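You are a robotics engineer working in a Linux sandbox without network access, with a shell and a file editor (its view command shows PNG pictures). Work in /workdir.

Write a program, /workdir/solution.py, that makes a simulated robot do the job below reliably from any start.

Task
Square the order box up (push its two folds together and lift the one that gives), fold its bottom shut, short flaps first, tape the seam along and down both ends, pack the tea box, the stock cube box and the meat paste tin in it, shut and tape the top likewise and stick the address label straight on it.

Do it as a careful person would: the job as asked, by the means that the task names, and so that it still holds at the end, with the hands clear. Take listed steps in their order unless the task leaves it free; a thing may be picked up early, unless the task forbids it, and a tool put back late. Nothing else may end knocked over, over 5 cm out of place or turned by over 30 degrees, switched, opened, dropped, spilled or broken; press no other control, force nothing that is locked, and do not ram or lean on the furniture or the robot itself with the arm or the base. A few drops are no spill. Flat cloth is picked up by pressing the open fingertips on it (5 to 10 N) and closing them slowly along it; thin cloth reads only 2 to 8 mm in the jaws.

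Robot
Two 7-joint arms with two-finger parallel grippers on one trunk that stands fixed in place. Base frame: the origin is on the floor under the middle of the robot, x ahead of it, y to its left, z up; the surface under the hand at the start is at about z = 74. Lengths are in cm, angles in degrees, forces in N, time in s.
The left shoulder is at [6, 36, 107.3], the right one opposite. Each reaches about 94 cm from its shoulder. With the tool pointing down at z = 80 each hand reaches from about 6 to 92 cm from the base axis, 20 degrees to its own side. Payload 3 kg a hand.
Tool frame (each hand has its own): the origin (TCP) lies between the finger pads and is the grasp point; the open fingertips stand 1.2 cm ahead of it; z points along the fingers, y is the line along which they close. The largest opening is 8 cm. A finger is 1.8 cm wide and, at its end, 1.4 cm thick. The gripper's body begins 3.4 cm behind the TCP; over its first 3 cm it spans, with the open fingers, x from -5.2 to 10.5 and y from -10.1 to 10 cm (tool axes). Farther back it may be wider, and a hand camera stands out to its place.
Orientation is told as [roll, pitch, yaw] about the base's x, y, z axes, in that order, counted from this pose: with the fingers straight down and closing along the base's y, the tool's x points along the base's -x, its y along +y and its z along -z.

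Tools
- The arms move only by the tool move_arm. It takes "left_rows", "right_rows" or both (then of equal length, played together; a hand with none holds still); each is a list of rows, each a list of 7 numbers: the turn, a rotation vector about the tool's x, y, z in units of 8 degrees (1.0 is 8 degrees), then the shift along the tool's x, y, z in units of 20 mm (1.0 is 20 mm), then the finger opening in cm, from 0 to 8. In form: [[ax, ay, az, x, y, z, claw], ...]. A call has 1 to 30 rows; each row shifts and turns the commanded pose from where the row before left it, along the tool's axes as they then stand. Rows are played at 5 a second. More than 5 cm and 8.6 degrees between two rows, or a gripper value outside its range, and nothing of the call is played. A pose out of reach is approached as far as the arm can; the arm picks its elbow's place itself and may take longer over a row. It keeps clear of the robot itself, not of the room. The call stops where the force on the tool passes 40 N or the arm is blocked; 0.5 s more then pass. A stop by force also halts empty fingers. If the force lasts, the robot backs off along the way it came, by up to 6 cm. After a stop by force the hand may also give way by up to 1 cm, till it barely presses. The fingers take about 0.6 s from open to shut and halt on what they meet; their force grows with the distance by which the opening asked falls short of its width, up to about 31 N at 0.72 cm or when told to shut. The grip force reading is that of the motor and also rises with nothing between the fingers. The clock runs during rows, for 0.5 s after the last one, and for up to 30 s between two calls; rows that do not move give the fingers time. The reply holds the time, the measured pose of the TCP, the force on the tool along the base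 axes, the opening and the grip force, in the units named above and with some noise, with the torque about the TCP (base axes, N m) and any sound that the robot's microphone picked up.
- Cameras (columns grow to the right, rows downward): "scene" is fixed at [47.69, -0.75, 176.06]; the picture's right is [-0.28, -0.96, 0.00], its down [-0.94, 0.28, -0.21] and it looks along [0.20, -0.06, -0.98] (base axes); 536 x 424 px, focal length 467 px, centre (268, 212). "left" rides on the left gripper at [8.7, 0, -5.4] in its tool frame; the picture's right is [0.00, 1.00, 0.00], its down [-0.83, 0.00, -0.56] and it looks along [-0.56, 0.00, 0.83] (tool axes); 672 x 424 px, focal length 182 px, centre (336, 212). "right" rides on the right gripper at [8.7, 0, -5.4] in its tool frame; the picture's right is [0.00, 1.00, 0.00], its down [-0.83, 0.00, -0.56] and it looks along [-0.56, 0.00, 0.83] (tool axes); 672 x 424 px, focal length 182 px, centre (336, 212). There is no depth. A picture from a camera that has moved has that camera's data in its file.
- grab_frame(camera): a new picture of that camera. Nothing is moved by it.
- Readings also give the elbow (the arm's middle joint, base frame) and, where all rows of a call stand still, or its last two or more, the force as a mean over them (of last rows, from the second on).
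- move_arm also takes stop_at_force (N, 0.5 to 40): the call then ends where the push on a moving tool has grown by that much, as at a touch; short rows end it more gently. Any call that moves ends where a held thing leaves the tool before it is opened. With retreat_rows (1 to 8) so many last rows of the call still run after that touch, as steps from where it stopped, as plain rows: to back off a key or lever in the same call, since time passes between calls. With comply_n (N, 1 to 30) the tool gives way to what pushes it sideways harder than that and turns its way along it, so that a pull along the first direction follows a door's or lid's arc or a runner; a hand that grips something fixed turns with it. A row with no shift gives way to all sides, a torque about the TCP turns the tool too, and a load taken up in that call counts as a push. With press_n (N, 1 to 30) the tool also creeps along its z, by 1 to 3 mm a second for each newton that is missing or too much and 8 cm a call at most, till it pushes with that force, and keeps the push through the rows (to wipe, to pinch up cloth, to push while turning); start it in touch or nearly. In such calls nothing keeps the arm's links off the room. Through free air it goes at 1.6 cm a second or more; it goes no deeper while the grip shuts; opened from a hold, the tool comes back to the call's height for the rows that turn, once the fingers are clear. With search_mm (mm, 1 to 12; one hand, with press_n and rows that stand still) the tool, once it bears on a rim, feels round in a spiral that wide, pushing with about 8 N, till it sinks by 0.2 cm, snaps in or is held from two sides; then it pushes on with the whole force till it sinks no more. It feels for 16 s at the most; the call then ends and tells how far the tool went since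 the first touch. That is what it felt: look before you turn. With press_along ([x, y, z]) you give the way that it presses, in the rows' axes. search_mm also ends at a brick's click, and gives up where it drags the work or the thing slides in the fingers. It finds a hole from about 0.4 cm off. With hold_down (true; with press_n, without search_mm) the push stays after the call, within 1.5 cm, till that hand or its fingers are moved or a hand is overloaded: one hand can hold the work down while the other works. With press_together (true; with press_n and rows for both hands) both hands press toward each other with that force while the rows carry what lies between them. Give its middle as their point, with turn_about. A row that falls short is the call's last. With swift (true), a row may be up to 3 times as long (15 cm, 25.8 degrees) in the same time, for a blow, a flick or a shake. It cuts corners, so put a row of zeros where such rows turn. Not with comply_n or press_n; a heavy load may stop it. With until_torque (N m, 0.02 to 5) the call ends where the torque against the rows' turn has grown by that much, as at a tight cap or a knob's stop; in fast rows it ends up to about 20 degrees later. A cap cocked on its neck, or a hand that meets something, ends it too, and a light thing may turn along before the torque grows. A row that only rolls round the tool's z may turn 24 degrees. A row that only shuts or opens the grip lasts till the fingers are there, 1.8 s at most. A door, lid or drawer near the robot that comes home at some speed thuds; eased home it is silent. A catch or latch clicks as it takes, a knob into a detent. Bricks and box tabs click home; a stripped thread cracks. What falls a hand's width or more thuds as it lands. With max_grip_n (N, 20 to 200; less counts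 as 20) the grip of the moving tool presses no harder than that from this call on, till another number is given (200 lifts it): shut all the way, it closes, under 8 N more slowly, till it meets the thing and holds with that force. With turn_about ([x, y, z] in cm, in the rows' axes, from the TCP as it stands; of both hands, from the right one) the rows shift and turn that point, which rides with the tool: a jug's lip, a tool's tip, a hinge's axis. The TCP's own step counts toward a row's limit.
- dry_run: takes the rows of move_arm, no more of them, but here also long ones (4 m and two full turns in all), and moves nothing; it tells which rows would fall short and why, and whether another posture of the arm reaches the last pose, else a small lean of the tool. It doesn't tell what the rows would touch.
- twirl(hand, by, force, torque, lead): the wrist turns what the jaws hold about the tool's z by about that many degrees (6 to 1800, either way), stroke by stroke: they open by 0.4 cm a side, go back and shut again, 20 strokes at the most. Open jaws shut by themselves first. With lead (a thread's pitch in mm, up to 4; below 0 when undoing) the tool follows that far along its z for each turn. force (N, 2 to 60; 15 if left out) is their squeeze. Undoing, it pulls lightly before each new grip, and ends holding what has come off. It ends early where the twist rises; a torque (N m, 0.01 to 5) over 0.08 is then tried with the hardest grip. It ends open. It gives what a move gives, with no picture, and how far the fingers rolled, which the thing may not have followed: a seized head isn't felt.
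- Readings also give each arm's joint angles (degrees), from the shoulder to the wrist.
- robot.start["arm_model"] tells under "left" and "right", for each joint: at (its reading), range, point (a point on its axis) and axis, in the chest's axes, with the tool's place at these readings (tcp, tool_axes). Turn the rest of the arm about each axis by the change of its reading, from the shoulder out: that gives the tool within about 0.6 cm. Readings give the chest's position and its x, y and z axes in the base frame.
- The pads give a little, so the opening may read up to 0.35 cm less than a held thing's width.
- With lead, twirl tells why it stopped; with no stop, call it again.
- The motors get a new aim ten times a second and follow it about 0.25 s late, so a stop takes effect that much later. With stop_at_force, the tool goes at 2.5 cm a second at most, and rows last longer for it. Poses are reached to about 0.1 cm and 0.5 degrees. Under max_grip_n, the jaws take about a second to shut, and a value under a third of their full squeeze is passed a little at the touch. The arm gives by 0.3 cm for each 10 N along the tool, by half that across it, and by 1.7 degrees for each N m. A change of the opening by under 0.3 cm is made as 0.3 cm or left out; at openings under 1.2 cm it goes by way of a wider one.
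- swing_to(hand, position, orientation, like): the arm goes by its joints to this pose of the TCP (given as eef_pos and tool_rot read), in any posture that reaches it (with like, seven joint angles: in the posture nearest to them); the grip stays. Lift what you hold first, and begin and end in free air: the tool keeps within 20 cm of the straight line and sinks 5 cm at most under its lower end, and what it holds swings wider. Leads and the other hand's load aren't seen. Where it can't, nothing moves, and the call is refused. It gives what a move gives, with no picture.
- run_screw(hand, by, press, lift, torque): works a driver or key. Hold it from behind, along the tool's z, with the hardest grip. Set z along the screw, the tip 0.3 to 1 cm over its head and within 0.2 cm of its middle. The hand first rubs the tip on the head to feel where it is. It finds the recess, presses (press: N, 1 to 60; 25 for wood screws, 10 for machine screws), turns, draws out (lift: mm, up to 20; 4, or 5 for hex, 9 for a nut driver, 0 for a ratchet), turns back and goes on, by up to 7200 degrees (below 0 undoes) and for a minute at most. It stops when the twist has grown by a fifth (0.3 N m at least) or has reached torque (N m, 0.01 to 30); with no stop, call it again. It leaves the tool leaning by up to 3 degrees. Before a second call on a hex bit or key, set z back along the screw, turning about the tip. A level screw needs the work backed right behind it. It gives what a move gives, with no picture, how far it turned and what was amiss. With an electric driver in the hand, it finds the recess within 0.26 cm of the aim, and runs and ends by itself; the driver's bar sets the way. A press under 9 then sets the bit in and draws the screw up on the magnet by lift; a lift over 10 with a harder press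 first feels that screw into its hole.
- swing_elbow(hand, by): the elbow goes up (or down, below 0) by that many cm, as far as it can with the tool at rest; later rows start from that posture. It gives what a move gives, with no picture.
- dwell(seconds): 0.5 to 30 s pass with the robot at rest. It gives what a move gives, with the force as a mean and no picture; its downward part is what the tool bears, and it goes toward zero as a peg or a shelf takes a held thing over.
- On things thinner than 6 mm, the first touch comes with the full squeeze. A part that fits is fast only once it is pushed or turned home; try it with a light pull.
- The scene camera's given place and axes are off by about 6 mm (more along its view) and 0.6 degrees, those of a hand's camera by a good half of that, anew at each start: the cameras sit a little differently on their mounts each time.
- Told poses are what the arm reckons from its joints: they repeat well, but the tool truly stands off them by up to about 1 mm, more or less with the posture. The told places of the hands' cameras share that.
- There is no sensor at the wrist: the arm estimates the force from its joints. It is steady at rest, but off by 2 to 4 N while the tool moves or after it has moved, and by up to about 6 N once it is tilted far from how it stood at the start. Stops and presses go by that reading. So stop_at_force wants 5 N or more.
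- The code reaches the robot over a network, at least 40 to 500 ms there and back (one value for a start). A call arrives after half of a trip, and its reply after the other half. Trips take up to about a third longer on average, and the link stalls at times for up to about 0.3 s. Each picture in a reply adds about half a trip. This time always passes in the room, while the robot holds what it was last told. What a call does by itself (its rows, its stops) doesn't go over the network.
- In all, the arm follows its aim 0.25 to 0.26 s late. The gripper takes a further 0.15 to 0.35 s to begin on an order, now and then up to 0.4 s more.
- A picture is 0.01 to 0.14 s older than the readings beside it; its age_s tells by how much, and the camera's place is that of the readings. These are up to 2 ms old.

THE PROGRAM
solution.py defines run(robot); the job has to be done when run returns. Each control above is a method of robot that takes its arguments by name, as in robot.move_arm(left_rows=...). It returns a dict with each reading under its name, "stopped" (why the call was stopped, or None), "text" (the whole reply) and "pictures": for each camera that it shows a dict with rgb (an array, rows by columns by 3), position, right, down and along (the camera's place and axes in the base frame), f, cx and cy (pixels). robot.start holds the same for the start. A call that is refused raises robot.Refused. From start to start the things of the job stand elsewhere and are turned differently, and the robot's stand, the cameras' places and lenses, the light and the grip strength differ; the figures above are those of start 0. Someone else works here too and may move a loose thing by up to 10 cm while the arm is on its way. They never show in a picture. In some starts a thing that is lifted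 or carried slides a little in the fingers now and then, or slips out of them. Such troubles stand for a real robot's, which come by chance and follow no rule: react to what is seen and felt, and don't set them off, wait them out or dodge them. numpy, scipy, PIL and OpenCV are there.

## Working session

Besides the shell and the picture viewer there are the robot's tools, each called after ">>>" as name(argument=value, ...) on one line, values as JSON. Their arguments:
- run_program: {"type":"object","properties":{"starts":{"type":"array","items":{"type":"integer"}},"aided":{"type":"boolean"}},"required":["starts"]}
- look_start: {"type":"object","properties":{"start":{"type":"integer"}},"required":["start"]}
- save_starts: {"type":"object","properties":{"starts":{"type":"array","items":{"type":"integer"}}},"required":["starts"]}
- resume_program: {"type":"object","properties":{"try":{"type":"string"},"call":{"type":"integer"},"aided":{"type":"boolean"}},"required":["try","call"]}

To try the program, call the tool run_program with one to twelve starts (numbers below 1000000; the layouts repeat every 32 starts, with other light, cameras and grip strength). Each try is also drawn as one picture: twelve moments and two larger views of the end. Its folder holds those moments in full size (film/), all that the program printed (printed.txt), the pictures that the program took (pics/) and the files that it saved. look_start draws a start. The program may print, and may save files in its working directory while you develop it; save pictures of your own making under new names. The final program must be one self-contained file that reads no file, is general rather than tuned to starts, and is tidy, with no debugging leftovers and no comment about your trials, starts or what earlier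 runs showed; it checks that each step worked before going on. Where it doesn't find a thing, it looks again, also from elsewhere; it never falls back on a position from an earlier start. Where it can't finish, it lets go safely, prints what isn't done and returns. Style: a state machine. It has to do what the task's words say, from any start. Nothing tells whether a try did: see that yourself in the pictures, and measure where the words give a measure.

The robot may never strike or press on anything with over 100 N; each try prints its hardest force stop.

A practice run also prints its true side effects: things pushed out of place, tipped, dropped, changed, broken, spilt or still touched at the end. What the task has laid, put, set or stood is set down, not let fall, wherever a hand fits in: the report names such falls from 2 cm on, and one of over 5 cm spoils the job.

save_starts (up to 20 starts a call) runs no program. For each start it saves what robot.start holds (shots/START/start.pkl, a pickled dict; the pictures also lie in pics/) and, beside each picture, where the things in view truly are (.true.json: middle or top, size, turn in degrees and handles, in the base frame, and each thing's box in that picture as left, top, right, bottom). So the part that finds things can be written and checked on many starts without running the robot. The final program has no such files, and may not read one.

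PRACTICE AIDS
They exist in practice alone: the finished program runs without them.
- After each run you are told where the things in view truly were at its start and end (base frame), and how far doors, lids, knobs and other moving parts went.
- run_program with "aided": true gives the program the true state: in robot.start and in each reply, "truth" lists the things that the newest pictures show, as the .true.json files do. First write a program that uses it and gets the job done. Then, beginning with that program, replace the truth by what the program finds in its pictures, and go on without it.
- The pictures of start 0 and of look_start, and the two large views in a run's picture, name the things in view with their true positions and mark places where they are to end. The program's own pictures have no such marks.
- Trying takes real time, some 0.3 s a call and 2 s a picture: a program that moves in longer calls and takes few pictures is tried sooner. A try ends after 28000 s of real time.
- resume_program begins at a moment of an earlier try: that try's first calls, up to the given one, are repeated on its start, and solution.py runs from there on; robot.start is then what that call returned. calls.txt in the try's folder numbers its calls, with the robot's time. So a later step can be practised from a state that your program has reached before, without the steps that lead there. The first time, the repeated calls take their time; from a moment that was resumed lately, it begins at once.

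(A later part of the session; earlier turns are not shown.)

```bash
cd /workdir; sed -n 1,420p src/c_job.py
```

```text
# --------------------------------------------------------------- clearance

def wrist_of(pose):
    return pose[0] - 20.7 * pose[1][:, 2]


def hand_outline(hand, pose, opening):
    """Points on the outside of a gripper and of the wrist's housing, which faces the elbow."""
    body = product((-2.2, 2.2), np.linspace(-10, 10, 9), (-3.4, -10, -12.5, -15))
    block = product((-5.2,), (-1.5, 1.5), (-4.6, -8))
    camera = product((6, 8, 10.5), (-1.5, 1.5), (-4.6, -7.5))
    fingers = product((-0.9, 0.9), np.outer((-1, 1), (opening / 2, opening / 2 + 1.4)).ravel(), (1.2,))
    gripper = np.vstack([*body, *block, *camera, *fingers, sheet(circle(5), -14), sheet(circle(5), -20)])
    housing = np.vstack([sheet(circle(5.5, 8.8), side) for side in (-5, 2, 9.5)])[:, (0, 2, 1)]
    wrist_axes = axes(pose[1][:, 2], (SHOULDER[hand] - wrist_of(pose)) / 2 + 22 * Z)
    return np.vstack([pose[0] + gripper @ pose[1].T, wrist_of(pose) + housing @ wrist_axes.T])


def footprint(spot, length, width):
    return np.array([spot.point(a * length / 2, b * width / 2, 1) for a, b in product(np.linspace(-1, 1, 5), repeat=2)])


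def blocks_of(name, spot):
    return np.array(BLOCKS[name]) * (1, 1, 1, 1, -1 if spot.fallen else 1)


def clearance(points, spot, blocks):
    """How far the points keep from blocks that stand on the table; below 0 inside one."""
    blocks = np.array(blocks, float)
    local = (np.atleast_2d(points) - spot.centre) @ np.column_stack([spot.along, spot.across, Z])
    excess = np.abs(local[:, None] - sheet(blocks[:, 3:], 0)) - blocks[:, :3] * (0.5, 0.5, 1)
    return np.min(np.linalg.norm(np.maximum(excess, 0), axis=2) + np.minimum(excess.max(axis=2), 0))


def spare_reach(hand, pose):
    """How much farther the arm could stretch."""
    offset = (SHOULDER[hand] - wrist_of(pose)) @ pose[1]
    return 70.5 - np.hypot(offset[2], np.linalg.norm(offset[:2]) - 8.8)


def pointing_down(swing, tilt=0.0):
    """Tool axes with the camera swung round from the robot's side and lowered by tilt."""
    return rot(Z, swing) @ TOOL_DOWN @ rot(Y, -tilt)


# --------------------------------------------------------------------- job

@dataclass(frozen=True)
class Clamp:
    """Both hands' fingertips against opposite walls of the box. They slide if they lean much."""
    spot: Spot      # under the point between the hands
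    half: float     # from that point to the walls
    height: float
    rolls: tuple    # of the left and the right hand, from the camera pointing up
    gap: float = 0.0
    turn: float = 0.0

    TIP = np.array([0.9, 0.0, 1.2])
    LEAN = 12

    def but(self, **changes):
        return replace(self, **changes)

    def poses(self, *gaps):
        across, poses = self.spot.across, {}
        for (hand, side), roll, gap in zip(SIDE.items(), self.rolls, gaps or [self.gap] * 2):
            tool_axes = rot(across, roll + self.turn) @ axes(-side * across * cosd(self.LEAN) - Z * sind(self.LEAN), Z)
            poses[hand] = placing(self.TIP, self.spot.point(0, side * (self.half + gap), self.height), tool_axes)
        return poses


@dataclass(frozen=True)
class Stowage:
    """How one of the goods is held and where it goes on the floor of the box."""
    hand: str           # its camera points to the long wall on its own side
    place: tuple        # the middle of the thing, along and across the box
    overhang: float     # how far that lies from the TCP toward the camera
    grip_height: float  # the TCP above its underside
    tilt: float = 0.0   # of the hand alone, toward its camera
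    lean: float = 0.0   # of hand and thing, away from the robot
    spare: float = 0.0  # left under it, so that the fingers keep off its neighbour


# The hand all but fills the box, and the short flaps sweep its ends when they are
# creased. So the goods go in near the middle, the lowest first.
STOWAGE = {
    'stock cube box': Stowage('right', (-3.8, -0.1), 2.3, 2.1, lean=20.0),
    'meat paste tin': Stowage('right', (1.45, 5.2), -0.7, 3.3, tilt=16.0),
    'tea box': Stowage('left', (2.05, -3.1), -0.45, 3.7, lean=-8.0, spare=0.7),
}

# Where the left hand goes to calibrate its camera (x, y, height, swing, tilt); the right one mirrors it.
SURVEY = [(50, 24, 29, 0, 40), (62, 38, 30, 25, 5), (66, 26, 28, -30, -5), (68, 32, 30, -85, 15), (60, 30, 30, -45, 25),
          (58, 20, 38, 10, 5)]

# Where the hands go to look at the work: x, to either side of the box, height and tilt.
VIEWPOINTS = [(49, 22, 39, 20), (56, 34, 38, 12), (44, 17, 44, 22)]

# The shapes that the box goes through, each with the state that takes it on from there.
STAGES = {'flat': 'square', 'lying': 'stand_on_end', 'open': 'fold_short_flaps', 'short flaps shut': 'fold_long_flaps',
          'long flaps ajar': 'tape', 'shut': 'inspect_tape'}

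NO_SLIP = np.zeros(3), np.eye(3)

# Ever harder tries to cut the tape: how far the roller goes toward the wall and up, and the gun's tilt.
CUTTING = [(0.1, 0, 46), (0.25, 0, 41), (0.45, 0.2, 40), (0.65, 0.5, 39), (0.85, 0.8, 37), (1, 1.1, 34)]

STEPS = ['square the box up', 'fold the bottom shut', 'tape the bottom', 'pack the goods',
         'fold the top shut', 'tape the top', 'stick the label on']


class Job:
    """The state machine. Each state is a method that returns the next one."""

    VISITS = 10  # to one state, at one stage of the job

    def __init__(self, robot):
        self.arms = Arms(robot)
        self.cameras = Cameras(robot)
        self.box = Spot(65, -8, 0)  # until it has been seen: in front of the robot
        self.table_edge = None
        self.blank = None           # where it lay flat: that much of the table is free
        self.bench = None           # where it is worked on
        self.things = {}
        self.bumps = Counter()      # how often a hand has met something on its way to each
        self.handled = set()        # the things that have been in the jaws
        self.gun_home = None
        self.gun_slip = NO_SLIP     # how the gun has shifted and turned in the jaws
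        self.strips = Counter()     # of tape, on each end of the box
        self.upright = False
        self.packed = set()
        self.done = set()
        self.visits = Counter()

    def run(self, state='calibrate'):
        while state and self.visits[self.stage(state)] < self.VISITS:
            self.visits[self.stage(state)] += 1
            try:
                state = self.step(state)
            except (Setback, self.arms.robot.Refused) as trouble:
                print(f'{state}: {trouble}')
                self.withdraw()
                state = getattr(trouble, 'back_to', None) or state
        missing = [step for step in STEPS if step not in self.done] + ['put the tape gun back'] * bool(self.gun_home)
        print('Not done: ' + ', '.join(missing) if missing else 'The order is packed, taped and labelled.')

    def stage(self, state):
        return state, self.end, len(self.packed)

    def step(self, state):
        return getattr(self, state)()

    def withdraw(self):
        """Let go and take the hands up. A state puts down what it carries before it fails."""
        for hand in SIDE:
            self.arms.sync(hand)
            self.arms.grip(hand, min(self.arms.width(hand) + 1.5, 8))
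        self.rise(self.deck + 15)

    def rise(self, height, *hands):
        """Lift the hands straight up to at least that height over the table."""
        hands = hands or SIDE
        for _ in range(2):
            self.arms.sync(*hands)
            if self.arms.shift({hand: max(0, TABLE + height - self.arms.aim[hand][0][2]) * Z for hand in hands}):
                break

    def park(self, hand):
        self.arms.cruise([{hand: (np.array([42, 58 * SIDE[hand], TABLE + 40]), TOOL_DOWN)}])

    # ---- what is where

    @property
    def end(self):
        """The end of the box that is up."""
        return 'top' if self.upright else 'bottom'

    @property
    def deck(self):
        """The height of that end when it is shut."""
        return 10.64 if self.upright else 18.87

    def seek(self, what, *ways_to_see):
        """Look with both hands, from one viewpoint after another, until one of the ways finds it in the views."""
        for see, (x, aside, up, tilt) in product(ways_to_see, VIEWPOINTS):
            self.arms.cruise([{hand: (np.array([x, self.box.y + side * aside, TABLE + up]), pointing_down(0, tilt))
                               for hand, side in SIDE.items()}], claw=8)
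            found = see(self.cameras.look(*SIDE))
            if found:
                return found
        raise Setback(f'the {what} is not to be seen')

    def find_box(self, shape, *others):
        """Look at the box and at what is round it. If it has one of the other shapes, go to the state for that."""
        def see(views):
            for name, spot in self.things.items():
                self.things[name] = see_thing(views, name, near=spot) or spot
            return next(filter(None, (see_box(views, (shape, *others), self.box.yaw + turn, self.deck)
                                      for turn in (0, -60, 60))), None)

        seen, self.box = self.seek('box', see)
        check(seen == shape, f'the box is not as expected ({seen})', back_to=STAGES[seen])
        return self.box

    def check_box_stayed(self, shape):
        """A last look from where the hands are."""
        found = see_box(self.cameras.look(*SIDE), [shape], self.box.yaw, self.deck)
        check(not found or found[1].distance(self.box) < 1.5, 'the box has been moved')

    def find_thing(self, name):
        """Look for it round its last place, then all over the table."""
        places = [self.things[name], None] if name in self.things else [None]
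        self.things[name] = self.seek(name, *[partial(see_thing, name=name, near=near, anyhow=name in self.handled)
                                              for near in places])
        return self.things[name]

    def look_closely(self, hand, name):
        """Whether the thing has stayed where it was seen."""
        before = self.things[name]
        found = see_thing(self.cameras.look(hand), name, near=before, sure=0.45)
        check(found, f'the {name} is not where it was')
        self.things[name] = found
        return found.distance(before) < 1.5

    def room(self, points, *ignored):
        """How far the points keep from the things on the table."""
        return min((clearance(points, spot, blocks_of(name, spot)) for name, spot in self.things.items()
                    if name not in ignored), default=np.inf)

    def room_by_box(self, points, *ignored, box=None):
        block = (2 * HALF_LENGTH, 2 * HALF_WIDTH, self.deck + FLAP + 0.2, 0, 0)
        return min(self.room(points, *ignored), clearance(points, box or self.box, [block]) - 1)

    def box_can_go(self, goal):
        return all(self.room(footprint(self.box.toward(goal, share), 2 * HALF_LENGTH, 2 * HALF_WIDTH)) > 1
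                   for share in (0.5, 1))

    # ---- getting to know the table

    def calibrate(self):
        views = []
        for x, y, up, swing, tilt in SURVEY:
            self.arms.travel([{hand: (np.array([x, side * y - 4, TABLE + up]), pointing_down(side * swing, tilt))
                               for hand, side in SIDE.items()}], claw=8)
            views += self.cameras.look(*SIDE)
        self.cameras.calibrate(views)
        self.table_edge = see_table_edge(views)
        return 'survey'

    def survey(self):
        self.blank = self.find_box('flat')
        for name in LOOKS:
            self.find_thing(name)
        return 'square'

    # ---- squaring the box up

    @staticmethod
    def tube_clamp(tube):
        """The two pairs of fingertips stand at an angle, so only a square tube fits between them."""
        return Clamp(tube.moved(-1.2), HALF_LENGTH, 12.0, rolls=(-55, -25))

    @staticmethod
    def at_folds(blank, rest, shear, squeeze, lift=0.0, roll=None, lean=0.0, shift=0.0):
        """Finger sides at both folds. As the tube opens it slides to rest; sheared far over, it rolls on its edge."""
        spot = blank.toward(rest, ramp(shear, 25, 80))
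        u, v = spot.along, spot.across
        if roll is None:
            roll = ramp(shear, 40, 80) * bearing((LENGTH + WIDTH * cosd(shear), WIDTH * sind(shear)))
            lean = max(0, shear - roll - 42)
        left = LENGTH * (v * cosd(roll) + Z * sind(roll))
        right = WIDTH * (-v * cosd(shear - roll) + Z * sind(shear - roll))
        edge = spot.point(0, -shift - (left + right) @ v / 2, BOARD + lift)
        gap = 0.25 * ramp(shear, 2, 90) - squeeze
        steep = shear - roll - lean
        dodge = max(0, 4.3 * sind(steep) - 5.8 * cosd(steep)) / sind(shear - roll)
        return {'left': placing((-0.9, 0, 1.2), edge + left + (gap + dodge) * v, rot(u, -lean) @ axes(-Z, v)),
                'right': placing((-0.9, 0, 1.0), edge + right - gap * v, axes(-Z, -v))}

    def plan_squaring(self, blank):
        """Where to open the blank and where to leave the tube, so that both hands have room and reach."""
        def merit(plan):
            start, rest = plan
            tube = rest.moved(0, -6.5)
            clamping = self.tube_clamp(tube).but(height=10.7).poses(2, 5)
            opening = [self.at_folds(start, rest, shear, squeeze) for shear, squeeze in ((2, -0.8), (30, 0), (50, 0))]
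            rooms = [min(self.room(hand_outline(hand, pose, 4.5)) for hand, pose in clamping.items()),
                     min(self.room(hand_outline('left', poses['left'], 4), *GOODS) for poses in opening)]
            reach = min(spare_reach(hand, poses[hand]) for hand, poses in product(SIDE, (clamping, opening[0])))
            return (sum(min(room - 1.2, 0) for room in rooms) + 0.3 * min(reach - 9, 0)
                    + 0.5 * min(self.room(footprint(tube, TUBE, 32)), 0) - 0.4 * (start is not blank)
                    - 0.03 * start.distance(blank) - 0.08 * rest.distance(start) - 0.04 * abs(rest.yaw - start.yaw))

        def is_free(spot):
            near_edge = [spot.point(-TUBE / 2, across, 1) for across in range(-20, 21, 2)]
            return spot.x > max(54, self.table_edge + 5) and self.room(near_edge) > -0.5

        starts = [blank, *takewhile(is_free, (blank.moved(-back) for back in range(2, 17, 2)))]
        return max(((start, replace(start.moved(0, shift), yaw=start.yaw + turn))
                    for start, shift, turn in product(starts, range(0, 7, 2), range(-16, 17, 4))), key=merit)

    def slide(self, hand, touch, shift, force=7):
        """Put the fingertips down on a thing and draw it along the table."""
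        arms = self.arms
        arms.travel([{hand: shifted(touch, 2 * Z)}], step=3)
        unloaded = arms.force(hand)
        arms.go(hand, shifted(touch, -0.4 * Z), step=0.3, stop_at_force=6)
        arms.sync(hand)
        arms.shift({hand: shift}, step=0.6, **arms.pressing(hand, -Z, force, unloaded))
        self.rise(self.deck + 13, hand)

    def square(self):
        """Push the folds together, lift the one that gives and bend it well past upright."""
        arms, blank = self.arms, self.find_box('flat', 'lying')
        start, rest = self.plan_squaring(blank)
        if start is not blank:
            hand = 'left' if blank.y > 0 else 'right'
            touch = placing((0, 0, 1.2), blank.point(up=2 * BOARD), pointing_down(blank.yaw))
            arms.travel([{hand: shifted(touch, 20 * Z)}], claw=8)
            self.slide(hand, touch, start.centre - blank.centre)
            return 'square'
        hands = partial(self.at_folds, blank, rest)
        arms.travel([hands(2, 0, 22), hands(2, 2, 15)], claw=4)
        self.check_box_stayed('flat')

        # Coming down inside the folds and moving out nudges aside what lies too near them.
        arms.travel([hands(2, 2, 5)])
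        check(arms.move([hands(2, 2, 1), hands(2, -0.8, 1), hands(2, -0.8)], step=0.5, stop_at_force=12),
              'the fingers met something on their way to the folds')
        unloaded = arms.squeeze(blank.across)
        arms.move([hands(2, 0.4), hands(7, 0.4), hands(7, 0.9)], step=0.2)
        check(arms.squeeze(blank.across) - unloaded > 6, 'the fingers found no folds to push')
        shears = [10, 14, 17, 21, *np.linspace(25, 131, 19)]
        check(arms.move([hands(shear, np.interp(shear, (7, 25), (0.9, 0.4))) for shear in shears], step=0.8),
              'the blank jammed')
        arms.move([hands(120, 0.4), hands(110, 0.4), hands(103, 0.4, roll=30, lean=31, shift=1),
                   hands(98, 0.4, roll=20, lean=36, shift=2), hands(92, 0.4, roll=10, lean=30, shift=3),
                   hands(86, 0.4, roll=4, lean=20, shift=3), hands(80, 0.4, roll=0, lean=10, shift=3)], step=1.2)
        arms.move([hands(80, -2, roll=0, lean=10, shift=3), hands(80, -3, 3, roll=0, shift=3)], step=0.5)
        arms.shift({'left': 14 * Z, 'right': 2 * Z - 3 * rest.across})
        self.rise(26)
        self.box = rest.moved(0, -6.5)
        return 'stand_on_end'

    def benches(self):
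        """Places for the box, about where the blank lay."""
        xs = np.unique(np.maximum(np.arange(60, 68), self.table_edge + 8))
        ys = np.arange(min(self.blank.y - 12, -8), max(self.blank.y + 12, -6))
        return [Spot(x, y, -12) for x, y in product(xs, ys)]

    def choose_bench(self):
        """The roomiest of them that is far enough out for the right arm to tape the near end."""
        def merit(spot):
            room = min(self.room(spot.centre) - 17.5, self.room(spot.centre, *GOODS, 'tape gun') - 21)
            return min(room, 0) + 0.1 * min(room, 4) - 0.05 * abs(spot.y + 8) - 0.1 * abs(spot.x - 62)

        far_enough = [spot for spot in self.benches() if np.linalg.norm((spot.centre - SHOULDER['right'])[:2]) > 61.5]
        return max(far_enough, key=merit)

    def tighten(self, clamp, unloaded):
        """Close both hands on the box until they hold it."""
        while True:
            self.arms.move([clamp.poses()], step=0.4)
            missing = 11 - (self.arms.squeeze(clamp.spot.across) - unloaded)
            if missing < 1.5:
                return clamp
            clamp = clamp.but(gap=clamp.gap - min(missing / 35, 0.3))
            check(clamp.gap > -1.4, 'the hands found no box between them')

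    def quarter_turn(self, clamp, unloaded, spot, height):
        """Lift the box, turn its near side up, set it down and let go. Returns the open clamp."""
        arms = self.arms
        way = [clamp.but(spot=clamp.spot.toward(spot, turn / 90), height=22, turn=turn) for turn in range(0, 91, 15)]
        turned = arms.move([held.poses() for held in way], step=1.5)
        above, clamp = (way[-1], way[-1].but(height=height + 0.1)) if turned else (way[0], clamp)
        arms.move([above.poses(), clamp.but(height=clamp.height + 3).poses()], step=1.5)
        held = arms.squeeze(spot.across) - unloaded > 3
        arms.move([clamp.poses(), clamp.poses(), clamp.poses(2, 2)], step=0.4)
        check(turned and held, 'the box was not turned')
        return clamp.but(gap=2)

    def leave(self, clamp):
        self.arms.move([clamp.but(height=clamp.height + 6, gap=3).poses(), clamp.but(height=34, gap=8).poses()])

    def stand_on_end(self):
        """Clamp the tube between the hands and stand it up with its bottom flaps on top."""
        arms, tube = self.arms, self.find_box('lying', 'flat', 'open')
        self.bench = self.choose_bench()
        clamp = self.tube_clamp(tube)
        hold, low = clamp.height, clamp.but(height=clamp.height - 1.3)
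        arms.travel([clamp.but(height=29).poses(3, 6)], claw=4.5)
        check(arms.move([low.poses(2, 5)], step=2), 'a hand met something beside the tube')
        unloaded = arms.squeeze(tube.across)
        arms.move([low.poses(0.3, 2), clamp.but(height=hold - 0.4).poses(0, 0.8), clamp.poses(-0.2, -0.2)], step=0.4)
        clamp = self.tighten(clamp.but(height=hold + 0.3, gap=-0.4), unloaded)
        clamp = self.tighten(clamp.but(height=hold + 1.5), unloaded)
        spot = Spot(self.bench.x + hold - HALF_WIDTH, self.bench.y, 0)
        self.leave(self.quarter_turn(clamp, unloaded, spot, TUBE / 2 + clamp.spot.distance(tube)))
        self.box = replace(self.bench, yaw=-90)
        return 'fold_short_flaps'

    # ---- folding an end shut

    def slide_box(self, goal, *shapes):
        """Look at the box. Unless it stands at the goal, take it by a long flap and slide it there."""
        arms, start = self.arms, self.find_box(*shapes)
        if start.distance(goal) < 2.5 and abs(start.yaw - goal.yaw) < 6:
            return start

        def pinch(share, up=0.0):
            spot = start.toward(goal, share)
            return (spot.point(0, -(WIDTH + BOARD) / 2, self.deck + FLAP - 2.3 + up),
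                    pointing_down(spot.yaw + (180 if min(start.yaw, goal.yaw) < -55 else 0)))

        arms.travel([{'right': pinch(0, 8)}], claw=5)
        check(arms.go('right', pinch(0), step=2), 'the hand came down on the box')
        check(0.15 < arms.grip('right', 0, max_grip_n=200) < 0.8, 'the jaws missed the flap')
        check(arms.go('right', *map(pinch, np.linspace(0, 1, 13)[1:]), step=1.5), 'the box met something')
```

```bash
cd /workdir; sed -n 421,800p src/c_job.py
```

```text
        arms.grip('right', 4)
        arms.go('right', pinch(1, 8))
        arms.travel([{'right': pinch(0.3, 12)}])
        self.box = goal
        box = self.find_box(*shapes)
        check(box.distance(goal) < 3 and abs(box.yaw - goal.yaw) < 7, 'the box did not follow the hand')
        return box

    def fold_short_flaps(self):
        """Bend both short flaps far into the box, so that they spring back only to level."""
        arms, hinge = self.arms, self.deck - 0.62
        if self.upright:
            box = self.slide_box(replace(self.bench, yaw=-38), 'open', 'short flaps shut')
        else:
            box = self.find_box('open', 'lying', 'short flaps shut')
            self.done.add('square the box up')

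        def hands(angle, radius, gap=0.0, up=0.0):
            poses = {}
            for hand, side in SIDE.items():
                out = -side * box.along
                aside = side * box.across if box.yaw > -55 else -box.across
                lean = rot(np.cross(Z, out), -15 * ramp(angle, 50, 0))
                tool_axes = lean @ axes(-Z, aside * cosd(28) + out * sind(28))
                inner = -np.sign(tool_axes[:, 1] @ out)
                tip = (0.9 * ramp(angle, 70, 100), inner * (5.4 - 1.4 * ramp(angle, 70, 100)), 1.2)
                flap, face = Z * cosd(angle) - out * sind(angle), out * cosd(angle) + Z * sind(angle)
                point = box.point(up=hinge + up) + LENGTH / 2 * out + 2 * aside + radius * flap + (BOARD + gap) * face
                poses[hand] = placing(tip, point, tool_axes)
            return poses

        def fold(angles):
            return [hands(angle, np.interp(angle, (0, 90, 128, 135), (7, 5, 4, 3.8))) for angle in angles]

        arms.travel([hands(0, 7, 1.8, 5)], claw=8)
        check(arms.move([hands(0, 7, 1.8)], step=0.5, stop_at_force=10), 'a finger came down on a flap')
        check(arms.move(fold(range(0, 121, 10)), step=1) or arms.move(fold((105, 120)), step=0.5, stop_at_force=14),
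              'the short flaps jammed')
        for angle in range(130, 171, 10):
            if not arms.move(fold((angle - 5, angle)), step=0.4, stop_at_force=14):
                break
        arms.move([dict(arms.aim)] * 10)
        arms.move([hands(back, 4.2) for back in range(angle - 20, 69, -10)], step=1)
        self.rise(self.deck + 14)
        return 'fold_long_flaps'

    def on_long_flap(self, hand, angle, gap=0.0, up=0.0):
        """The fingertips against the outside of the long flap on the hand's own side."""
        out = SIDE[hand] * self.box.across
        flap, face = Z * cosd(angle) - out * sind(angle), out * cosd(angle) + Z * sind(angle)
        point = (self.box.point(0, SIDE[hand] * WIDTH / 2, self.deck - 0.27 + up)
                 + max(3.75, 6 - angle / 40) * flap + (BOARD + gap) * face)
        tip = np.interp(angle, (55, 75), (-0.9, 0.9)), 0, 1.2
        return placing(tip, point, rot(np.cross(Z, out), 25) @ axes(-Z, out))

    def fold_long_flaps(self):
        arms = self.arms
        self.slide_box(self.bench, 'short flaps shut', 'open', 'long flaps ajar')

        def hands(angle, gap=0.0, up=0.0):
            return {hand: self.on_long_flap(hand, angle, gap, up) for hand in SIDE}

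        arms.travel([hands(0, 3, 8)], claw=5)
        arms.move([hands(0, 1.5)], step=2)
        if not arms.move([hands(angle) for angle in range(0, 61, 10)], step=1, stop_at_force=15):
            arms.move([hands(0, 1.5), hands(0, 3, 10)], step=2)
            self.fold_over_short_flap()
        arms.move([hands(angle) for angle in (70, 80, 90, 98)], step=1)
        arms.move([hands(angle) for angle in range(80, 19, -10)], step=1)
        arms.move([hands(20, 3, 10)])
        return 'tape'

    def fold_over_short_flap(self):
        """Where the goods kept the near short flap from being creased flat, it blocks the long ones.

        The left hand lays its fingers on it and steadies the box while the right hand starts its flap.
        """
        arms, box, flap = self.arms, self.box, self.on_long_flap

        def holding(back, up, lean=58):
            return placing((0.9, 0, -1.3), box.point(-HALF_LENGTH - back, 0, self.deck - 0.3 + up),
                           rot(box.across, -lean) @ axes(-Z, -box.along))

        arms.travel([{'left': holding(4, 16, 20)}, {'left': holding(1, 8)}, {'left': holding(0, 4)}], claw=3)
        unloaded = arms.force('left')
        arms.go('left', holding(0, -0.3), step=0.5, stop_at_force=14)
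        arms.bear_down('left', 18, unloaded)
        arms.go('right', flap('right', 0, 1.5), step=2)
        check(arms.go('right', *[flap('right', angle) for angle in range(0, 61, 10)], step=1, stop_at_force=20),
              'the right long flap jammed')
        arms.go('left', holding(0, 1), holding(5, 3), holding(6, 16, 20), step=2)
        arms.travel([{'left': flap('left', 0, 8, 12)}, {'left': flap('left', 0, 3, 8)}], claw=5)
        arms.go('left', flap('left', 0, 1.5), step=2)
        both = [{'left': flap('left', angle), 'right': flap('right', 60 + angle / 6)} for angle in range(0, 61, 10)]
        check(arms.move(both, step=1, stop_at_force=20), 'the left long flap jammed')

    # ---- taping

    def tape(self):
        self.find_thing('tape gun')
        self.find_box('long flaps ajar', 'short flaps shut', 'shut')
        self.done.add(f'fold the {self.end} shut')
        self.lay_strip()
        return 'inspect_tape'

    def inspect_tape(self):
        self.find_thing('tape gun')
        box = self.find_box('shut', 'long flaps ajar')
        views = self.cameras.look(*SIDE)
        self.arms.cruise([{'left': (box.point(-HALF_LENGTH - 13, 5, self.deck + up), pointing_down(box.yaw, 25))}
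                          for up in (17, 10)])
        views += self.cameras.look('left')
        self.rise(self.deck + 17, 'left')
        if see_tape(views, box, self.deck):
            self.done.add(f'tape the {self.end}')
        elif self.strips[self.end] < 3:
            self.lay_strip()
            raise Setback('the seam needed another strip of tape')
        return 'tidy_gun'

    def tidy_gun(self):
        """See that the tape gun lies where it was taken from. The job does not wait long for that."""
        onward = 'take_label' if self.upright else 'turn_upright'
        if self.visits[self.stage('tidy_gun')] == self.VISITS:
            return onward
        gun, home = self.find_thing('tape gun'), self.gun_home
        if not home or not gun.fallen and gun.distance(home) < 2 and abs(wrap(gun.yaw - home.yaw)) < 10:
            self.gun_home = None
            return onward
        self.take_gun()
        try:
            if gun.fallen:
                self.present_gun()
        finally:
            self.return_gun()
        return 'tidy_gun'

    def lay_strip(self):
        self.take_gun()
        try:
            self.present_gun()
            self.hold_flaps()
            self.start_tape()
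            self.run_tape()
            self.strips[self.end] += 1
        finally:
            self.return_gun()
        self.rise(self.deck + 12, 'left')

    def on_flaps(self, box, up):
        return placing((0.9, 0, 1.2), box.point(-9, 0, self.deck + up), rot(box.across, -12) @ axes(-Z, -box.along))

    def hold_flaps(self):
        """The left hand holds both long flaps down near the robot's end."""
        self.arms.travel([{'left': self.on_flaps(self.box, 10)}], claw=8)
        unloaded = self.arms.force('left')
        check(self.arms.go('left', self.on_flaps(self.box, -0.2), step=1) and self.arms.bear_down('left', 22, unloaded),
              'the long flaps could not be held down')

    def draw_box(self, goal):
        """Slide the box with the fingertips on its long flaps."""
        self.park('right')
        self.hold_flaps()
        depth = self.arms.aim['left'][0][2] - self.on_flaps(self.box, 0)[0][2]
        self.arms.go('left', *[self.on_flaps(self.box.toward(goal, share), depth) for share in (0.25, 0.5, 0.75, 1)],
                     step=0.6, turn=2)
        self.box = goal

    def hold_edge(self):
        """The left hand moves out of the gun's way and holds the box by its left edge."""
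        arms, box = self.arms, self.box

        def pose(across, up):
            return placing((-0.9, 0, 1.2), box.point(2, across, self.deck + up),
                           axes(-box.across * sind(55) - Z * cosd(55), Z))

        position, tool_axes = arms.aim['left']
        aside = position + 8 * Z + 24 * box.across
        arms.go('left', (position + 5 * Z, tool_axes), (aside, axes(-Z, -box.along)), step=3)
        arms.travel([{'left': p} for p in ((aside, axes(-Z, -box.across)), pose(15, 4), pose(7.6, 1.2))], claw=6)
        unloaded = arms.force('left')
        arms.go('left', pose(7.6, -0.2), step=0.4)
        arms.bear_down('left', 20, unloaded)

    def gun_grip(self, gun, up=0.0):
        shift, turn = self.gun_slip
        return placing(shift, gun.point(up=HANDLE_HEIGHT + up), axes(-Z, -gun.along) @ turn.T)

    @property
    def roller(self):
        shift, turn = self.gun_slip
        return shift + turn @ ROLLER

    def gun_pose(self, along, up, tilt=0.0, across=0.0, twist=0.0):
        """The roller at that place from the middle of the box's upper end, the gun tilted toward the robot.

        With twist, the hand rolls on against the handle and so urges the roller toward the robot.
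        """
        box = self.box
        position, tool_axes = placing(self.roller, box.point(along, across, self.deck + up),
                                      rot(box.across, -tilt) @ axes(box.across, Z) @ self.gun_slip[1].T)
        return position, rot(box.across, twist) @ tool_axes

    def allow_for_creep(self, length):
        """The gun has slid that far out of the jaws."""
        shift, turn = self.gun_slip
        self.gun_slip = shift - length * turn @ X, turn

    def holds_gun(self):
        return abs(self.arms.width('right') - HANDLE_WIDTH) < 0.4

    def can_take_gun(self, gun, margin=-0.5, ignored=()):
        pose = gun.point(-PLATE_OVERHANG * gun.fallen, 0, HANDLE_HEIGHT), pointing_down(gun.yaw)
        return (spare_reach('right', pose) > 1.5 + margin
                and self.room_by_box(hand_outline('right', pose, 5), 'tape gun', *ignored, box=self.bench) > margin)

    def free_gun(self):
        """Slide the gun to where the hand can take it. If the box is in the way of that, slide the box aside."""
        shift = self.choose_drag('tape gun', self.can_take_gun)
        if self.touch('tape gun', shift, self.box):
            self.drag('tape gun', shift)
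            return
        places = [Spot(self.bench.x - back, self.bench.y + aside, self.bench.yaw + turn)
                  for back, aside, turn in product((0, 3, 6), range(-15, 16, 3), (-20, 0, 20))
                  if not back or self.bench.x - back > self.table_edge + 11]
        for box in sorted(places, key=lambda box: box.distance(self.box) + abs(box.yaw - self.box.yaw) / 5):
            if self.box_can_go(box) and self.touch('tape gun', shift, box, margin=1.5):
                self.draw_box(box)
                return
        raise Setback('there is no room to slide the tape gun')

    def take_gun(self):
        """With the box on its bench, take the gun from wherever it lies and bring it over its own place."""
        arms, gun, self.gun_slip = self.arms, self.things['tape gun'], NO_SLIP
        if not self.can_take_gun(gun):
            self.gun_home = self.gun_home or gun
            self.free_gun()
            raise Setback('the tape gun did not lie where the hand could take it')
        if self.box.distance(self.bench) > 3.5 or abs(self.box.yaw - self.bench.yaw) > 10:
            self.draw_box(self.bench)
            raise Setback('the box had to be slid back to its place')
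        # From any other side than the right it has to pass over the flaps, and its nose may droop.
        approach, lift = (22, 18) if gun.y < self.box.y - 22 else (self.deck + 12, self.deck + 21)
        if gun.y > self.box.y - 12:
            self.park('left')
        for up, back, shares in ((approach, 6, (0.5, 1)), (12, 2, (1,))):
            above = gun.point(-back, 0, HANDLE_HEIGHT + up)
            arms.travel([{'right': (above, pointing_down(gun.yaw * share))} for share in shares], claw=8)
            self.look_closely('right', 'tape gun')
            gun = self.things['tape gun']
        if gun.fallen:
            self.gun_slip = -PLATE_OVERHANG * X, np.eye(3)
        arms.travel([{'right': self.gun_grip(gun, 6)}], claw=5, stop_at_force=15)
        check(arms.go('right', self.gun_grip(gun), step=0.5, stop_at_force=10), 'the hand came down on the tape gun')
        arms.grip('right', 0, max_grip_n=200)
        check(self.holds_gun(), 'the jaws missed the tape gun')
        self.handled.add('tape gun')
        self.gun_home = self.gun_home or gun
        arms.go('right', *[self.gun_grip(gun.toward(self.gun_home, share), lift) for share in (0, 0.5, 1)], step=2.5)

    def beside_box(self):
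        """Where the gun hangs on its way between its place and the box."""
        return self.box.point(4, -28, 29), axes(self.box.across, Z)

    def present_gun(self):
        """Hang the gun beyond the far end. Its weight can turn it in the jaws, so the left hand looks how it sits."""
        arms, gun = self.arms, self.things['tape gun']
        check(self.holds_gun(), 'the tape gun slipped from the jaws')
        arms.travel([{'right': self.beside_box()}], step=2.5, turn=6)
        if gun.fallen:
            self.right_gun(turn_over=True)
        else:
            arms.travel([{'right': self.gun_pose(16.5, -2, 0, -15)}], step=2.5, turn=6)
        for last in (False, True):
            arms.travel([{'right': self.gun_pose(16.5, -2)}], step=2.5, turn=6)
            arms.travel([{'left': (self.box.point(-6, 4, self.deck + 29), pointing_down(self.box.yaw, 45))}])
            self.gun_slip = see_gun_slip(self.cameras.look('left'), arms.pose('right')) or self.gun_slip
            check(self.gun_slip[0][0] > -2.5, 'the tape gun has slid down in the jaws')
            if last or self.gun_slip[1][0, 2] < sind(6):
                return
            self.right_gun()

    def right_gun(self, turn_over=False):
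        """Hang the gun to the left of the box, where the left fingertips push it back into line with the jaws."""
        arms, box, shift = self.arms, self.box, self.gun_slip[0]
        hanging = box.point(0, 19, 36), axes(box.across, Z)
        high = shifted(hanging, (self.deck - 7) * Z)
        aside = box.point(0, 42, 36), pointing_down(box.yaw)

        def pushing(gap):
            return placing((0, 0, 1.2), hanging[0] + hanging[1] @ (shift + (-9, 0, 2.5 + gap)), axes(-box.across, Z))

        arms.travel([{'left': aside}, {'left': pushing(13)}], claw=1)
        self.rise(self.deck + 29, 'right')
        arms.travel([{'right': high}, {'right': hanging}], step=2.5)
        arms.go('left', pushing(6), step=2.5)
        arms.go('left', pushing(0), step=0.5, stop_at_force=10)
        arms.travel([{'left': pushing(13)}, {'left': aside}])
        self.gun_slip = shift, np.eye(3)
        if turn_over:
            self.turn_gun_over(hanging)
            arms.travel([{'left': aside}])
        arms.travel([{'right': high}, {'right': self.gun_pose(16.5, 11.5)}], step=2.5)

    def turn_gun_over(self, hanging):
        """The left hand takes the handle's end and turns the hanging gun half round; the right one takes it back."""
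        arms, box = self.arms, self.box

        def at_end(up, swing=-90, across=0.0):
            return hanging[0] + (10 - PLATE_OVERHANG + up) * Z + across * box.across, pointing_down(box.yaw + swing)

        def hand_over(giver, taker):
            check(abs(arms.grip(taker, 0, max_grip_n=200) - HANDLE_WIDTH) < 0.4, 'the jaws missed the tape gun')
            arms.grip(giver, 6)

        arms.travel([{'left': at_end(6, across=14)}, {'left': at_end(6)}], claw=6)
        check(arms.go('left', at_end(0), step=0.5, stop_at_force=10), 'the hand came down on the tape gun')
        hand_over('right', 'left')
        arms.go('right', shifted(hanging, -14 * box.across), step=2)
        arms.go('left', at_end(0, 0), at_end(0, 90), turn=5)
        hanging = shifted(hanging, -PLATE_OVERHANG * Z)
        arms.go('right', shifted(hanging, -14 * box.across), shifted(hanging, -5 * box.across), hanging, step=1.5)
        hand_over('left', 'right')
        arms.go('left', at_end(6, 90), at_end(6, 90, 14), step=2)
        self.gun_slip = NO_SLIP

    def roll(self, *points, **options):
        """Take the roller through points as gun_pose has them. Returns whether tape was heard coming off the roll."""
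        self.arms.go('right', *[self.gun_pose(*point) for point in points], pivot=self.roller, **options)
        check(self.arms.width('right') > 1, 'the tape gun slipped from the jaws')
        return 'rip' in self.arms.heard

    def start_tape(self):
        """Press the tape onto the far end and roll it up to the edge.

        The gun pries a weak grip open, but the grip stiffens the farther the handle twists in it.
        """
        wall, tilt = HALF_LENGTH + ROLLER_RADIUS - 1.1, 7
        for twist in np.interp(self.arms.grip_force('right'), (20, 28), (13, 0)) + np.array([0, 5, 10]):
            self.roll((15, -1, tilt), (15, -TAIL, tilt), step=1.5, turn=4)
            taken = self.roll((wall, -TAIL, tilt), (wall, -TAIL, tilt, 0, twist), (wall, 2.4 - TAIL, tilt, 0, twist),
                              step=0.4, turn=3)
            self.allow_for_creep(0.04 * twist)
            if taken:
                self.roll((wall, -0.4, tilt, 0, twist), (wall, -0.4, tilt), step=0.4, turn=3)
                self.roll((wall, 1.0, tilt), (wall, 1.6, tilt), (11.3, 1.9, 10), step=0.3)
                return
            self.roll((wall, 2.4 - TAIL, tilt), (15, 2.4 - TAIL, tilt), step=0.5, turn=3)
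        raise Setback('the tape did not take on the far end')

    def run_tape(self):
        """Roll the tape along the seam and down the near end, and cut it."""
        arms, box, roll = self.arms, self.box, self.roll

        def roller_at():
            position, tool_axes = arms.aim['right']
            offset = position + tool_axes @ self.roller - box.point(up=self.deck)
            return offset @ box.along, offset[2]

        level = ROLLER_RADIUS - 0.2
        roll((11.3, 1.6, 10))
        arms.bear_down('right', 9, arms.force('right'))
        self.allow_for_creep(roller_at()[1] - level)
        roll((7.5, level, 16), step=0.5)
        self.hold_edge()
        roll((-10, level, 18), step=0.7)
        roll((-11, level, 40), (-11.5, level - 0.25, 60), (-12.2, level - 0.35, 78), step=0.4, turn=5)
        # No tape comes off while the roller is caught on the edge. Then it has to go round it more widely.
        for out in (-14.8, -15.8, -16.8):
            roll((-13.5, 0.6, 78), (out, 0.2, 78), (out, -0.9, 78), step=0.3)
            to_wall = arms.pressing('right', box.along, 5, arms.force('right'))
            roll(*[(out, -0.9, 78)] * round(-6 * (out + 12.8)), **to_wall)
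            arms.sync('right')
            wall = min(roller_at()[0], -11.5)
            if roll((wall + 0.15, -1.5, 78), (wall + 0.33, -TAIL, 78), step=0.5):
                break
        # The blade cuts when the gun is tilted up. In a weak grip it sags, and so forces the jaws a little apart.
        for closer, up, tilt in CUTTING:
            sag = min(np.degrees((arms.width('right') - HANDLE_WIDTH) / FINGER_WIDTH), 10)
            roll((wall + closer, up - TAIL, tilt, 0, -sag), step=0.5, turn=3)
```

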